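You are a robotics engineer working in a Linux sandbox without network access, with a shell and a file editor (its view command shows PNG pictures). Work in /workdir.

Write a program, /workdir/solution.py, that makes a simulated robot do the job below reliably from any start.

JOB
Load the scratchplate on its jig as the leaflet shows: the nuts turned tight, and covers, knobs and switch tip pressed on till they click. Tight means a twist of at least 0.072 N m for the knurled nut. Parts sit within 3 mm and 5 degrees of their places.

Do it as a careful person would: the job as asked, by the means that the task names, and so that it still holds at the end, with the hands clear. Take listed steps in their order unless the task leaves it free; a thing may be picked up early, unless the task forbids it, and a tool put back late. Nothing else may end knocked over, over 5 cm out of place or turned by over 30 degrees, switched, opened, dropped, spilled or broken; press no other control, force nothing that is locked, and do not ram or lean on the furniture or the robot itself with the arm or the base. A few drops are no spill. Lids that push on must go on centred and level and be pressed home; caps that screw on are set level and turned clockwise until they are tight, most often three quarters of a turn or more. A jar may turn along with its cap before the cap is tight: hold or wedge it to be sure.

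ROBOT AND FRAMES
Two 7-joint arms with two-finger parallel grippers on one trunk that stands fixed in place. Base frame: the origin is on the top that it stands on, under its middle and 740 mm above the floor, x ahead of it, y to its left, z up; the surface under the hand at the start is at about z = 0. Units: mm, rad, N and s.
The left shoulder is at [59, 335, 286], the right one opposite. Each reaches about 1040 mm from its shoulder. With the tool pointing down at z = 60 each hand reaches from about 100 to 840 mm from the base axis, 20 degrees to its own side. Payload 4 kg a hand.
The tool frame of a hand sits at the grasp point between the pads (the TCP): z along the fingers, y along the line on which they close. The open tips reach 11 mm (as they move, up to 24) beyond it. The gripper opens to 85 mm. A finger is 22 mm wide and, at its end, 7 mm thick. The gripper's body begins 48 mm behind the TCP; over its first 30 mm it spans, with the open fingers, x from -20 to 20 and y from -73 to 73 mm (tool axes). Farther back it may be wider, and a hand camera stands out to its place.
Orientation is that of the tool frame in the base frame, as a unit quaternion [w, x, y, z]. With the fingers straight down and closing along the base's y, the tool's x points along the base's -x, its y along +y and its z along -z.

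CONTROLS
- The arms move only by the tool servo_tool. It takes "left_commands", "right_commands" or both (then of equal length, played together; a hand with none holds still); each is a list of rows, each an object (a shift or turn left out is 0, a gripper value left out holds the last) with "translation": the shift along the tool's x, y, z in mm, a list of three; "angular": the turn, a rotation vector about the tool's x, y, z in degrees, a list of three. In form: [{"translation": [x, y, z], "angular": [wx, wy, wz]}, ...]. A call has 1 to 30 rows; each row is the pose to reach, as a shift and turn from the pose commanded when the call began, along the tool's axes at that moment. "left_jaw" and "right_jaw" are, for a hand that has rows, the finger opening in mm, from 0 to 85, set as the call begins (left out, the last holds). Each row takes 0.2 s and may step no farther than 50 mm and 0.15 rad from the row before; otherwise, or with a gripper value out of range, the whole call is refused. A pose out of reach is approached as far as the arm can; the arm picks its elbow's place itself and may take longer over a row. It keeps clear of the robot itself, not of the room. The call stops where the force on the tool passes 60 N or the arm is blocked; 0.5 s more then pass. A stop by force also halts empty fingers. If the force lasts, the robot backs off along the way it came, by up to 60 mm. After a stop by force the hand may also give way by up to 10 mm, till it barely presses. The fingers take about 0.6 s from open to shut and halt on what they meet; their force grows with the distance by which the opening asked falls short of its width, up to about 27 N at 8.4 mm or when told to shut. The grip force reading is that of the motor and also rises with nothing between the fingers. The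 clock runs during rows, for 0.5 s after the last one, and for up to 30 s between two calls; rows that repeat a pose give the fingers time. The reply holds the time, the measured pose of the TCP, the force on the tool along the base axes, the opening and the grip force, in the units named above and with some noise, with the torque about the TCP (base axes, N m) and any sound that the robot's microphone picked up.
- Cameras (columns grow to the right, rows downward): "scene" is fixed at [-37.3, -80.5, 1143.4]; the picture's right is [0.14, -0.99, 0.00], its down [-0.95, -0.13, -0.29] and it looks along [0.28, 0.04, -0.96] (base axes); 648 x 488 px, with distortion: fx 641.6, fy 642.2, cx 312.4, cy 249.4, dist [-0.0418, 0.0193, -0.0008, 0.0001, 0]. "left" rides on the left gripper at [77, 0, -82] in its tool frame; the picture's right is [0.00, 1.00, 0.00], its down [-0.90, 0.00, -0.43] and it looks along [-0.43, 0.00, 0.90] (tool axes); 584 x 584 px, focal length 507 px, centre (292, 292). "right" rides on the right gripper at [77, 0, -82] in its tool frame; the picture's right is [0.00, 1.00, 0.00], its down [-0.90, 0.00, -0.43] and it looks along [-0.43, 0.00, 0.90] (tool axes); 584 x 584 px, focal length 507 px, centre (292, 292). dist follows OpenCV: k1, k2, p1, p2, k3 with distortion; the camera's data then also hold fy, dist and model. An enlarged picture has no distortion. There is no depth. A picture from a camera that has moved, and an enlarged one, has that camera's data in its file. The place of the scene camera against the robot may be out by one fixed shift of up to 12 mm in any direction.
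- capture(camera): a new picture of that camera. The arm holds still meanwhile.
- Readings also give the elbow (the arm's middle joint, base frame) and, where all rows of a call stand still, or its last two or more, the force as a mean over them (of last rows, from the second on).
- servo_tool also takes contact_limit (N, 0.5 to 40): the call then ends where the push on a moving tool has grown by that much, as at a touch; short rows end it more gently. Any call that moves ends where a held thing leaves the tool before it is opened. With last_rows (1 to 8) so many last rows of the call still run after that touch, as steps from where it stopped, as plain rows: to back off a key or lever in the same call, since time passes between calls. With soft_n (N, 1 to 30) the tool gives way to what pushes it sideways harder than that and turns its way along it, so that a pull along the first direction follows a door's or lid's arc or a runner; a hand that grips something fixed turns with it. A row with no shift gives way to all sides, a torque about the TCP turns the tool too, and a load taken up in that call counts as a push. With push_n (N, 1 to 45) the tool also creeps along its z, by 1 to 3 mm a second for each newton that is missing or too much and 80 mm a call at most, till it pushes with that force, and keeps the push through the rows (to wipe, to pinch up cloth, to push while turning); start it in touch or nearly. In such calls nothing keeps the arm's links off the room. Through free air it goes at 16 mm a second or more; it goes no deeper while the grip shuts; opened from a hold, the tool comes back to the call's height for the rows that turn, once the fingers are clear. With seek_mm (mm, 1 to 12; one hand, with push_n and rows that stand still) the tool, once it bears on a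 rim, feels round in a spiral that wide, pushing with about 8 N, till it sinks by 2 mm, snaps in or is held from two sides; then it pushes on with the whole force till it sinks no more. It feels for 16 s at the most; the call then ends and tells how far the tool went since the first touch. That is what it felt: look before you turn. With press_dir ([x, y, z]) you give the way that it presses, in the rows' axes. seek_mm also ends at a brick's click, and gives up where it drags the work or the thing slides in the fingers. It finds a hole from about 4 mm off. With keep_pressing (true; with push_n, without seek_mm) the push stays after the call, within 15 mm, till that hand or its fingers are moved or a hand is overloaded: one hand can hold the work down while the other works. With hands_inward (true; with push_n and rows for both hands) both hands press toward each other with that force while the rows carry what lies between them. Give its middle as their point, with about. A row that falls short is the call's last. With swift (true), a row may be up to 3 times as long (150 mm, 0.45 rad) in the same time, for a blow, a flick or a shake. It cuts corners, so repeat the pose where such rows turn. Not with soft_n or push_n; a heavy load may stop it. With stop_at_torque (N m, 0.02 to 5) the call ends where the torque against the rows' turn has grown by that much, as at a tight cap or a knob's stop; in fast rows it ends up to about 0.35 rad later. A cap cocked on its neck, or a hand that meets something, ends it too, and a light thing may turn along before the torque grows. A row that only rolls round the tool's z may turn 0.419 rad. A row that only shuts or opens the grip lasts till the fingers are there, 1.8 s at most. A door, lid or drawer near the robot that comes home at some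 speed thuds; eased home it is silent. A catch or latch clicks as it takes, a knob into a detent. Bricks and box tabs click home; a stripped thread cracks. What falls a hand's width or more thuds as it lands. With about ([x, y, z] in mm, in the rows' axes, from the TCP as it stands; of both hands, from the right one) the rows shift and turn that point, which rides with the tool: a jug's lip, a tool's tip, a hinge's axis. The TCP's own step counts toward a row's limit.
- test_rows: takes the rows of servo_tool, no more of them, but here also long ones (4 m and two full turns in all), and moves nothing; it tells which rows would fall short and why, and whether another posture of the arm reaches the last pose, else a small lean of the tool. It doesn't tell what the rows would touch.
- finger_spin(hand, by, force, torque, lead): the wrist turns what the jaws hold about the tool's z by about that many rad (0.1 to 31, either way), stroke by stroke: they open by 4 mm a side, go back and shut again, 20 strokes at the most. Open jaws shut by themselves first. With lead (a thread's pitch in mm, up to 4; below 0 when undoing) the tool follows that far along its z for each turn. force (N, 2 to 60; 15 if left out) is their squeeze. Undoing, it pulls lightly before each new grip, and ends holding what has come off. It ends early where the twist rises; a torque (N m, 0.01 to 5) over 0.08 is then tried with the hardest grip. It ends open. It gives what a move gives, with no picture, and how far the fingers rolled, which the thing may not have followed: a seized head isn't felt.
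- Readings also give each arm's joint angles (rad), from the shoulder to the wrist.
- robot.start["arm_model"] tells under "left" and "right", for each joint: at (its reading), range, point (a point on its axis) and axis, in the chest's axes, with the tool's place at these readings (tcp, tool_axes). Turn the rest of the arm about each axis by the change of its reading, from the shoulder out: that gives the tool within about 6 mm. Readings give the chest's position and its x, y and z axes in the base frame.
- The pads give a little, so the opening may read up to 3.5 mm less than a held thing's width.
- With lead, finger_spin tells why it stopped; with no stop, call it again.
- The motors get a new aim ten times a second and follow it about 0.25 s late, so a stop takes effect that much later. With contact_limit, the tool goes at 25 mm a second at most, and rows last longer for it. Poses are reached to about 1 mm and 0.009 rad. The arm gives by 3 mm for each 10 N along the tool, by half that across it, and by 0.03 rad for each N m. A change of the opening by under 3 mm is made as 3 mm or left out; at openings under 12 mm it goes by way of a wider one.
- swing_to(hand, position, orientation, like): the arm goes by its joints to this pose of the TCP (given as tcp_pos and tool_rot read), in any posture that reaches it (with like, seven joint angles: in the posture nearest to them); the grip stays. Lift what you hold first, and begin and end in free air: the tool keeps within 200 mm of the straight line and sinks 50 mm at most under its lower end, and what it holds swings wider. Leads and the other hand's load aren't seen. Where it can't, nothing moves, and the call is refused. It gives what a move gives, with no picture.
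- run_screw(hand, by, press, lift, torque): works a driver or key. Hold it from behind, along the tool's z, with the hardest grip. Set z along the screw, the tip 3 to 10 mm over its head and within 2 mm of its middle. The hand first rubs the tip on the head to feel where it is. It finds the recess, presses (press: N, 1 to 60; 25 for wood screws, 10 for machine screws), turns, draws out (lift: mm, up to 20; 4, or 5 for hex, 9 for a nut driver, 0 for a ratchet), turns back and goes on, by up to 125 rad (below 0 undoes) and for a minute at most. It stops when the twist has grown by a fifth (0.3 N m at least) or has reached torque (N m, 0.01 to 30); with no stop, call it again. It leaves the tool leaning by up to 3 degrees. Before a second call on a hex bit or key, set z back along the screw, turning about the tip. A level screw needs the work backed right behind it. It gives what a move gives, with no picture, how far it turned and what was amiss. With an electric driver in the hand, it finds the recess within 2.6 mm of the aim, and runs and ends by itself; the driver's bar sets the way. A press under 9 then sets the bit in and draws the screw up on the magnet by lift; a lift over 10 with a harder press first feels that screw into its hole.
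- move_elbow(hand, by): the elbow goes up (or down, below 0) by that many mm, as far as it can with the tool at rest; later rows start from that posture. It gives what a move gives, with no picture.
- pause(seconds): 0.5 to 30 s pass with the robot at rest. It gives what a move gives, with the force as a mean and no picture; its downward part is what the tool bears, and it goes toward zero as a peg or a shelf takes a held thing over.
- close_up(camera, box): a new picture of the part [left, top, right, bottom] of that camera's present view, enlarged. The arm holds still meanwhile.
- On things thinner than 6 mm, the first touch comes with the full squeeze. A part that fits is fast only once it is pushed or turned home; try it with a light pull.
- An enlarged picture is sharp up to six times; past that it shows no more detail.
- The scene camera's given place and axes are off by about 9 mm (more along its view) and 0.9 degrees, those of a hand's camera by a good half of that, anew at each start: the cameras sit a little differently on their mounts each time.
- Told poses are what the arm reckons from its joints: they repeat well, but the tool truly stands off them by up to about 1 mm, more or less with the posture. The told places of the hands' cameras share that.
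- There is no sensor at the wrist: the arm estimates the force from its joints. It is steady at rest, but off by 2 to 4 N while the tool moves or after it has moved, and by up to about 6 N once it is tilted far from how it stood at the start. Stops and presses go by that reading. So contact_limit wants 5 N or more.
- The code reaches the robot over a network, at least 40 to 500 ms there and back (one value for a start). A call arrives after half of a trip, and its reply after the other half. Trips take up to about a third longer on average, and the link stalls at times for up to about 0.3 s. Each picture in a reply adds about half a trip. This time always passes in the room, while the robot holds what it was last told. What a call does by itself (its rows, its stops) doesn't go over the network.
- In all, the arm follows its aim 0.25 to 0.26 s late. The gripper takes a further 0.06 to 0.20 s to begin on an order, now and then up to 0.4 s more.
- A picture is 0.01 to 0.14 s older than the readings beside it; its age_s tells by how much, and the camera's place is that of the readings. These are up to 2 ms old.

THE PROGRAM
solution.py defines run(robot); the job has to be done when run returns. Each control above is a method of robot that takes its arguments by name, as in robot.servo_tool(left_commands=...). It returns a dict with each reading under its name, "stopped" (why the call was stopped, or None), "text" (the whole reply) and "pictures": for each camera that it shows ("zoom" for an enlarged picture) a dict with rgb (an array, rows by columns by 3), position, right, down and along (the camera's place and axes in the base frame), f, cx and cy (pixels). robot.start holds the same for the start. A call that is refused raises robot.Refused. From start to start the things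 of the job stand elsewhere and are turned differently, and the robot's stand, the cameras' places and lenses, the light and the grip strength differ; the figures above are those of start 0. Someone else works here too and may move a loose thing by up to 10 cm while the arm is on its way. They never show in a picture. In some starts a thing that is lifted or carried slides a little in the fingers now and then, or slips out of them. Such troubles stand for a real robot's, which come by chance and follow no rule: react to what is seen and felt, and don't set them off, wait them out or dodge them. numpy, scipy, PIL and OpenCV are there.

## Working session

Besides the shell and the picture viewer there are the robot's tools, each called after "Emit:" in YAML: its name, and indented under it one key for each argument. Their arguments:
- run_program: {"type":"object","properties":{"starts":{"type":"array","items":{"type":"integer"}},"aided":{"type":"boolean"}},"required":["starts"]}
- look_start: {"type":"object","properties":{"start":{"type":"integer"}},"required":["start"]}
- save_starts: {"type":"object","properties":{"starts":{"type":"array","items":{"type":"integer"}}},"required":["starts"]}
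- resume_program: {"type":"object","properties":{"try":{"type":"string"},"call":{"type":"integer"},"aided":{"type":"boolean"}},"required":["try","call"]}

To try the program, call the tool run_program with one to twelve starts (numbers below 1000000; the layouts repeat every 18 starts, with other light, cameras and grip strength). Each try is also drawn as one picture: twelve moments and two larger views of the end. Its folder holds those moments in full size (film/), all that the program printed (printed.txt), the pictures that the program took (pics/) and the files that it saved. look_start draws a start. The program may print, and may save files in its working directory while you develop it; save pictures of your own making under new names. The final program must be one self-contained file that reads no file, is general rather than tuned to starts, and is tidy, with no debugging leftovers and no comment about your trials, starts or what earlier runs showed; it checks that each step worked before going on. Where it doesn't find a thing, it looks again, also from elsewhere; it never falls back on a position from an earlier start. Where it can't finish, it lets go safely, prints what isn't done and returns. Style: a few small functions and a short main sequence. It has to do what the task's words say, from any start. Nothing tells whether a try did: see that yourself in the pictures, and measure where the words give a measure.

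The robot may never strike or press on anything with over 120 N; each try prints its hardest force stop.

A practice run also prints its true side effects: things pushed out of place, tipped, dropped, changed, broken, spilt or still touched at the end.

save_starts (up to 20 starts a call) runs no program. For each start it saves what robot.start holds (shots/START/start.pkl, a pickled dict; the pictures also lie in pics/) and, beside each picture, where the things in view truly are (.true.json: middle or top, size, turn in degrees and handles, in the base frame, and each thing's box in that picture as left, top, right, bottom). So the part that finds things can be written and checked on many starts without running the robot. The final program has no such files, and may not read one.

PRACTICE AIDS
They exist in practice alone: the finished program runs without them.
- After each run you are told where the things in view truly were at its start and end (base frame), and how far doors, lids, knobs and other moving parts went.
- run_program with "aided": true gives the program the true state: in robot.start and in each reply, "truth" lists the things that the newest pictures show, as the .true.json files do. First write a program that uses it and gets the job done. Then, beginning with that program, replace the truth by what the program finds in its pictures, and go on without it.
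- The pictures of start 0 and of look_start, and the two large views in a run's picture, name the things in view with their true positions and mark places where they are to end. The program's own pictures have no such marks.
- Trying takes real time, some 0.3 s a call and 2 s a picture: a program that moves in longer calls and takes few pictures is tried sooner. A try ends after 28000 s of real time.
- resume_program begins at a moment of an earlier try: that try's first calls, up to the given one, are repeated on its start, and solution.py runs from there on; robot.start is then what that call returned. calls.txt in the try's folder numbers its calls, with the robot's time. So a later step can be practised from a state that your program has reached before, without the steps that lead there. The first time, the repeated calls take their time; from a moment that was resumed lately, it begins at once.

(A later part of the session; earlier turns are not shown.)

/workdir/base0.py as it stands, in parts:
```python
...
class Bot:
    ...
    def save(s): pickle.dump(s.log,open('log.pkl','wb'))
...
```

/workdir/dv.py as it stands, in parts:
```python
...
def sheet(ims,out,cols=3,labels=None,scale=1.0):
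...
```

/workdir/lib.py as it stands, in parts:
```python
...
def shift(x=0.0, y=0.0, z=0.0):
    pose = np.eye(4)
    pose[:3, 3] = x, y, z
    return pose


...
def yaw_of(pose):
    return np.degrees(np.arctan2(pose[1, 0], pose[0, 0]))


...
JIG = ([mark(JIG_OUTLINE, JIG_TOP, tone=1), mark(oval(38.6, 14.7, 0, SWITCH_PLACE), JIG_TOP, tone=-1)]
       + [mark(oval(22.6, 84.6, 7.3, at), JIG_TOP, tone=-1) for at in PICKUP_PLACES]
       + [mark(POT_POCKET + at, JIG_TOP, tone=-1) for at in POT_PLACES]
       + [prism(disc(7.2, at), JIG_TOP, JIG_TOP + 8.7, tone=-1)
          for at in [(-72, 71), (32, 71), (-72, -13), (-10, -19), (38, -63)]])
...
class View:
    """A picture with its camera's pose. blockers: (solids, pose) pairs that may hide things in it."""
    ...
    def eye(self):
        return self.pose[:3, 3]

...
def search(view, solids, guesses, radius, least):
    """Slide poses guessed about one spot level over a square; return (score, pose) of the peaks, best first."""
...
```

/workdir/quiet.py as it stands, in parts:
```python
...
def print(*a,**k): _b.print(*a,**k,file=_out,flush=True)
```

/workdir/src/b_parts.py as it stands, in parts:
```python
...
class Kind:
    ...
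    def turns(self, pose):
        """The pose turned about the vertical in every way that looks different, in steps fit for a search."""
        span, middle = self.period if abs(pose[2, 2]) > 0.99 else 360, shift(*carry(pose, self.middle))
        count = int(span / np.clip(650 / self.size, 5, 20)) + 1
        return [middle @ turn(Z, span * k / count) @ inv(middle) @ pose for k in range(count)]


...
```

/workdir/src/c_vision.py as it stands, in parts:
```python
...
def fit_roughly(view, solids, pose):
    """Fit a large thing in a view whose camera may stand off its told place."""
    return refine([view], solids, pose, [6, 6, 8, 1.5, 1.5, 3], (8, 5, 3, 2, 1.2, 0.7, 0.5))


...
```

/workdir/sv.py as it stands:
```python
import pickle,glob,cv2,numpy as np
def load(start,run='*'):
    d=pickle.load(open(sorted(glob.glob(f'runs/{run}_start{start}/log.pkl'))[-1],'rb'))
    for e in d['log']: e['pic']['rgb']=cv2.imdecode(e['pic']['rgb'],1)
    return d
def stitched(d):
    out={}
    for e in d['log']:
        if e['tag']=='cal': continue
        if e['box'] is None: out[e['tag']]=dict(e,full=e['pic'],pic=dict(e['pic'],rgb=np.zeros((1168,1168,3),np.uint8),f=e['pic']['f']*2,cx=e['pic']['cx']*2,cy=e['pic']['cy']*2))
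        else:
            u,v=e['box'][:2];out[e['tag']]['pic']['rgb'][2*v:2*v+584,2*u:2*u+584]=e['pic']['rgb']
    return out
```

```bash
cd /workdir && cat e9.py e10.py e8.py | head -120; python3 - <<'E'
import pickle,numpy as np
for n in range(0,18,3):
    s=pickle.load(open(f'shots/{n}/start.pkl','rb'))
    print(n,s['left_tcp_pos'],s['left_tool_rot'],s['right_tcp_pos'],s['left_joint angles'][6],s['right_joint angles'][6])
print(s['arm_model']['left']['range'],list(s.keys()))
E
```

```text
def run(robot):
    robot,L,R=setup(robot);state(3);arm=R
    box=carry(J@shift(18,-33,48),[(-15,-15,0),(15,15,25),(-15,15,0),(15,-15,0)])
    centre=arm.pose[:2,3].copy()
    arm.roll(90,push_n=4)
    def stroke(d=240):
        arm.move(jaw=24,hold=1)
        arm.roll(-d)
        arm.move(flat(*centre,74,yaw_of(arm.aim))@DOWN)
        arm.move(jaw=0,hold=1)
        arm.roll(d)
    for k in range(8): stroke()
    arm.move(jaw=24,hold=1);arm.roll(-120);L.look(box)
    for k in range(2):
        r=arm.read(robot.finger_spin(hand='right',by=20,force=15,torque=0.1,lead=0.75));L.look(box)
        if r['stopped']: break
    arm.move(flat(*centre,74,yaw_of(arm.aim))@DOWN)
    r=arm.read(robot.finger_spin(hand='right',by=3,force=15,torque=0.1,lead=0.75));L.look(box)
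    print({k:v for k,v in r.items() if not k.startswith(('left','right','text','pic'))})
    arm.move(flat(*centre,74,yaw_of(arm.aim))@DOWN)
    for k in range(2): stroke(120)
    arm.jaws(24);arm.move(up(arm.aim,40));L.look(box)
def run(robot):
    robot,L,R=setup(robot);state(3);arm=R;log=[]
    parts[11].pose=J@shift(*POT_PLACES[0],48.1)
    def keep(v): log.append((v.told,v.pose,v.focal,v.centre,v.image.astype(np.uint8)));pickle.dump(log,open('log.pkl','wb'));return v
    def truth():
        r=robot.capture(camera='right')
        print([t for t in r['truth'] if 'nut' in str(t)] if isinstance(r['truth'],list) else r['truth'])
    for i in (1,2):
        part=parts[11+i];g=grasp(1.5,15,0)
        assert arm.travel(up(part.pose@g,45),cloud(),jaw=30)
        v=arm.look(carry(part.pose,part.kind.corners))
        pose,share=refine([v],NUT,part.pose,[3,3,.3,.05,.05,.01],reaches=(3,2,1.2,.7,.4,.3));print('seen',step_of(inv(part.pose)@pose),share);part.pose=pose
        arm.move(up(pose@g,15),pose@g,step=12)
        arm.jaws(0);arm.held=(part,inv(arm.pose)@pose)
        arm.move(up(arm.aim,20),step=6)
        target=J@shift(*POT_PLACES[i],48.1)@turn(Z,90);G=target@inv(arm.held[1])
        assert arm.travel(up(G,32),cloud(part))
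        p0=arm.pose@arm.held[1]
        v=keep(arm.look(carry(p0,part.kind.corners),margin=14))
        pose,share=refine([v],NUT,p0,[1,1,.3,1,1,.01],frame=p0);print('inhand',step_of(inv(p0)@pose),share)
        arm.held=(part,inv(arm.pose)@pose)
        G=shift(*[(1.2,0),(0,0)][i-1],0)@target@inv(arm.held[1])
        arm.move(up(G,20),step=10);report(arm,target,'above')
        arm.move(up(G,0),step=1.5,contact_limit=6);report(arm,target,'down')
        if i==1: arm.move(hold=2,push_n=8,seek_mm=2);report(arm,target,'seek')
        centre=target[:2,3];arm.held=None;part.pose=target
        arm.roll(120,push_n=4)
        for k in range(7):
            arm.move(jaw=24,hold=1);arm.roll(-260)
            arm.move(flat(*centre,74,yaw_of(arm.aim))@DOWN,jaw=0,hold=1);arm.roll(260)
        arm.move(jaw=24,hold=1);arm.roll(-130);truth()
        for t in [(0.05,0.08,0.1,0.15,0.2,0.3,0.6),(0.15,0.15)][i-1]:
            arm.move(flat(*centre,74,yaw_of(arm.aim))@DOWN)
            r=arm.read(robot.finger_spin(hand='right',by=12 if t in(.05,.15) else 3,force=15,torque=t,lead=0.75));truth()
        arm.move(up(arm.aim,40));keep(arm.look(carry(target,KN.corners)))
def run(robot):
    robot,L,R=setup(robot);state(3);arm=R;log=[]
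    def keep(v): log.append((v.told,v.pose,v.focal,v.centre,v.image.astype(np.uint8)));pickle.dump(log,open('log.pkl','wb'));return v
    assert L.travel(viewpoint(carry(J,(18,-33,55)),72,68,380),cloud(),jaw=85)
    for i in range(1):
        part=parts[11+i];g=grasp(1.2,15,0)
        assert arm.travel(up(part.pose@g,45),cloud(),jaw=30)
        v=arm.look(carry(part.pose,part.kind.corners))
        pose,share=refine([v],NUT,part.pose,[3,3,.3,.05,.05,.01],reaches=(3,2,1.2,.7,.4,.3));print('seen',step_of(inv(part.pose)@pose),share);part.pose=pose
        overlay(v,[(NUT,pose)],f'nut{i}_a')
        arm.move(up(pose@g,15),pose@g,step=12)
        arm.jaws(0);arm.held=(part,inv(arm.pose)@pose);keep(arm.look(carry(part.pose,part.kind.corners)))
        arm.move(up(arm.aim,20),step=6)
        target=J@shift(*POT_PLACES[i],47.7)@turn(Z,90);G=target@inv(arm.held[1])
        assert arm.travel(up(G,32),cloud(part))
        p0=arm.pose@arm.held[1]
        v=keep(arm.look(carry(p0,part.kind.corners),margin=14))
        pose,share=refine([v],NUT,p0,[1,1,.3,1,1,.01],frame=p0);print('inhand',step_of(inv(p0)@pose),share)
        overlay(v,[(NUT,pose)],f'nut{i}_b');arm.held=(part,inv(arm.pose)@pose)
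        v=keep(arm.look());j,share=refine([v],PLATE,parts[10].pose,[1,1,.5,.1,.1,.3]);print('plate',step_of(inv(parts[10].pose)@j),share)
        overlay(v,[(PLATE,j)],f'nut{i}_c')
        G=target@inv(arm.held[1])
        box=carry(target,[(-15,-15,0),(15,15,25),(-15,15,0),(15,-15,0)])
        arm.move(up(G,20),step=10);report(arm,target,'above')
        arm.move(up(G,0),step=1.5,contact_limit=6);report(arm,target,'down');keep(L.look(box))
        for k in range(4):
            r=arm.read(robot.finger_spin(hand='right',by=20,force=20,torque=0.1,lead=0.75));print(r['text']);report(arm,target,'spun');keep(L.look(box))
            if r['stopped']: break
0 [423.6, 178.6, 341.5] [0.0, -0.001, 1.0, 0.001] [467.5, -277.1, 258.2] 2.588 2.627
3 [476.8, 541.6, 316.7] [0.0, 0.0, 1.0, 0.0] [375.6, 23.1, 352.4] -2.429 2.327
6 [418.0, 193.2, 326.8] [0.001, 0.002, 1.0, 0.0] [445.1, -115.5, 294.5] 2.697 2.433
9 [411.7, 204.8, 314.6] [0.0, -0.001, 1.0, 0.0] [417.5, -193.1, 360.2] 2.679 2.569
12 [448.1, 102.2, 303.2] [-0.001, 0.0, 1.0, 0.0] [465.5, -280.2, 272.1] 2.468 2.327
15 [417.2, 193.7, 313.6] [0.0, -0.001, 1.0, 0.0] [491.4, -232.4, 281.9] 2.655 2.457
[[-3.05433, 3.05433], [-2.19911, 2.19911], [-3.05433, 3.05433], [0.03491, 2.53073], [-3.05433, 3.05433], [-2.04204, 2.04204], [-3.05433, 3.05433]] ['stopped', 'text', 't', 'left_tcp_pos', 'left_tool_rot', 'left_force', 'left_moment', 'left_gripper_width', 'left_grasp_force', 'left_joint angles', 'left_elbow', 'right_tcp_pos', 'right_tool_rot', 'right_force', 'right_moment', 'right_gripper_width', 'right_grasp_force', 'right_joint angles', 'right_elbow', 'chest position', 'chest axes', 'pictures', 'arm_model']
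```

```bash
cd /workdir && cat > build.sh <<'E'
#!/bin/sh
# lib.py = program; solution.py = program (+ dev hooks if arguments are given)
cat src/[a-g]_*.py > lib.py
if [ $# -gt 0 ]; then cat lib.py "$@" > solution.py; else cp lib.py solution.py; fi
E
chmod +x build.sh; cp lib.py lib_old.py; cat src/[a-d]_*.py > lib.py
cat > t_scene.py <<'E'
import pickle,time
from lib import *
np.set_printoptions(precision=2,suppress=True,linewidth=200)
for n in range(18):
    s=pickle.load(open(f'shots/{n}/start.pkl','rb'));v=View(s['pictures']['scene'],np.eye(4));t=time.time()
    pk=search(v,JIG.solids,JIG.turns(shift(300,190,0)),400,0.1)[:4]
    out=[]
    for sc,p in pk:
        p2,sh=fit_roughly(v,JIG.solids,p);out.append((round(sc,2),round(sh,2),p2[:3,3].round(),round(yaw_of(p2))))
    print(n,round(time.time()-t,1),s['left_tcp_pos'][1],s['right_tcp_pos'][1],out[:3])
E
python3 t_scene.py; ls runs/011*/film runs/016*/pics | head -40
```

```text
0 1.5 178.6 -277.1 [(0.48, 0.38, array([353., 359.,   5.]), -94), (0.43, 0.95, array([337.,  13.,  -3.]), -91), (0.32, 0.31, array([356., 412.,   4.]), -94)]
1 1.5 69.8 -370.9 [(0.45, 0.96, array([340.,  22.,   8.]), -90), (0.32, 0.3, array([382., 388.,  -2.]), -79), (0.25, 0.26, array([398., 343.,   0.]), -86)]
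2 1.6 77.3 -261.3 [(0.45, 0.95, array([346., 134.,  15.]), -90), (0.39, 0.32, array([401., 503.,   2.]), -104), (0.26, 0.26, array([380., 461.,   1.]), -110)]
3 1.4 541.6 23.1 [(0.42, 0.92, array([340., 346.,   8.]), -90), (0.24, 0.34, array([341., 304.,   0.]), -93), (0.18, 0.36, array([347., 411.,  -2.]), -90)]
4 1.2 589.1 6.3 [(0.47, 0.99, array([316., 248.,   9.]), -90), (0.21, 0.26, array([399., 588.,   5.]), -86), (0.18, 0.34, array([317., 198.,   2.]), -91)]
5 1.2 458.5 -46.7 [(0.49, 0.97, array([324., 138.,  12.]), -90), (0.26, 0.2, array([418., 507.,   3.]), -96), (0.2, 0.2, array([418., 455.,   0.]), -96)]
6 1.3 193.2 -115.5 [(0.44, 0.97, array([267.,  59.,   5.]), -91), (0.19, 0.19, array([315., 429.,   3.]), -92), (0.19, 0.42, array([702., -31.,  -1.]), 90)]
7 1.5 -16.1 -433.4 [(0.5, 0.95, array([298., -66.,  -2.]), -89), (0.38, 0.29, array([342., 280.,   3.]), -93), (0.25, 0.21, array([337., 232.,   2.]), -95)]
8 1.4 462.9 61.0 [(0.45, 0.92, array([325., 446.,   4.]), -90), (0.24, 0.42, array([324., 400.,  -0.]), -92), (0.2, 0.42, array([329., 505.,   0.]), -91)]
9 1.0 204.8 -193.1 [(0.43, 0.96, array([311., 158.,  20.]), -91), (0.35, 0.3, array([362., 464.,   7.]), -92), (0.26, 0.26, array([362., 414.,   1.]), -94)]
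10 0.9 50.0 -285.6 [(0.49, 0.97, array([338., -42.,  10.]), -90), (0.44, 0.29, array([380., 299.,   6.]), -69), (0.26, 0.2, array([351., 349.,   3.]), -70)]
11 1.0 119.0 -240.8 [(0.48, 0.45, array([388., 384.,  -4.]), -93), (0.45, 0.97, array([345.,  43.,   4.]), -90), (0.31, 0.32, array([402., 431.,   4.]), -93)]
12 1.0 102.2 -280.2 [(0.48, 0.97, array([327.,  21., -11.]), -90), (0.47, 0.33, array([357., 353.,  -7.]), -93), (0.32, 0.3, array([371., 402.,   4.]), -94)]
13 1.0 112.5 -244.2 [(0.49, 0.36, array([392., 401.,   1.]), -81), (0.48, 0.96, array([329.,  38.,  -1.]), -89), (0.33, 0.34, array([381., 449.,   5.]), -81)]
14 1.0 269.7 -128.4 [(0.41, 0.4, array([377., 555.,   2.]), -91), (0.4, 0.92, array([343., 270.,   8.]), -90), (0.26, 0.36, array([372., 508.,   1.]), -102)]
15 0.9 193.7 -232.4 [(0.48, 0.42, array([301., 523.,   2.]), -90), (0.43, 0.92, array([263., 169.,  -9.]), -91), (0.29, 0.32, array([299., 576.,   1.]), -96)]
16 1.0 525.7 4.0 [(0.37, 0.78, array([311., 487.,   3.]), -90), (0.23, 0.31, array([306., 446.,   3.]), -96), (0.18, 0.21, array([ 32., 190.,   1.]), 0)]
17 1.5 311.6 -90.0 [(0.45, 0.95, array([271., 197.,   6.]), -90), (0.36, 0.32, array([216., 547.,   4.]), -83), (0.24, 0.31, array([223., 499.,   0.]), -84)]
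runs/011_start0/film:
00_347s.png
01_347s.png
02_365s.png
03_365s.png
04_385s.png
05_385s.png
06_454s.png
07_454s.png
08_511s.png
09_511s.png
10_511s.png
11_511s.png

runs/016_start0/pics:
456_zoom.json
456_zoom.png
458_zoom.json
458_zoom.png
467_zoom.json
467_zoom.png
469_zoom.json
469_zoom.png
474_zoom.json
474_zoom.png
477_zoom.json
477_zoom.png
479_zoom.json
479_zoom.png
480_zoom.json
480_zoom.png
482_zoom.json
482_zoom.png
483_zoom.json
483_zoom.png
485_zoom.json
485_zoom.png
489_zoom.json
489_zoom.png
494_zoom.json
```

```bash
cd /workdir && python3 -c "
from PIL import Image
i=Image.open('runs/010_start0/film/'+sorted(__import__('os').listdir('runs/010_start0/film'))[-1]);print(i.size);i.save('v/a.png')"; python3 - <<'E'
import sv,t_scan
E
python3 - <<'E'
import sv,cv2,numpy as np,dv
d=sv.load(4);s=sv.stitched(d)
dv.sheet([s['A3']['full']['rgb'],s['B1']['full']['rgb']],'v/b.png',2)
E
```

```text
(640, 400)
```

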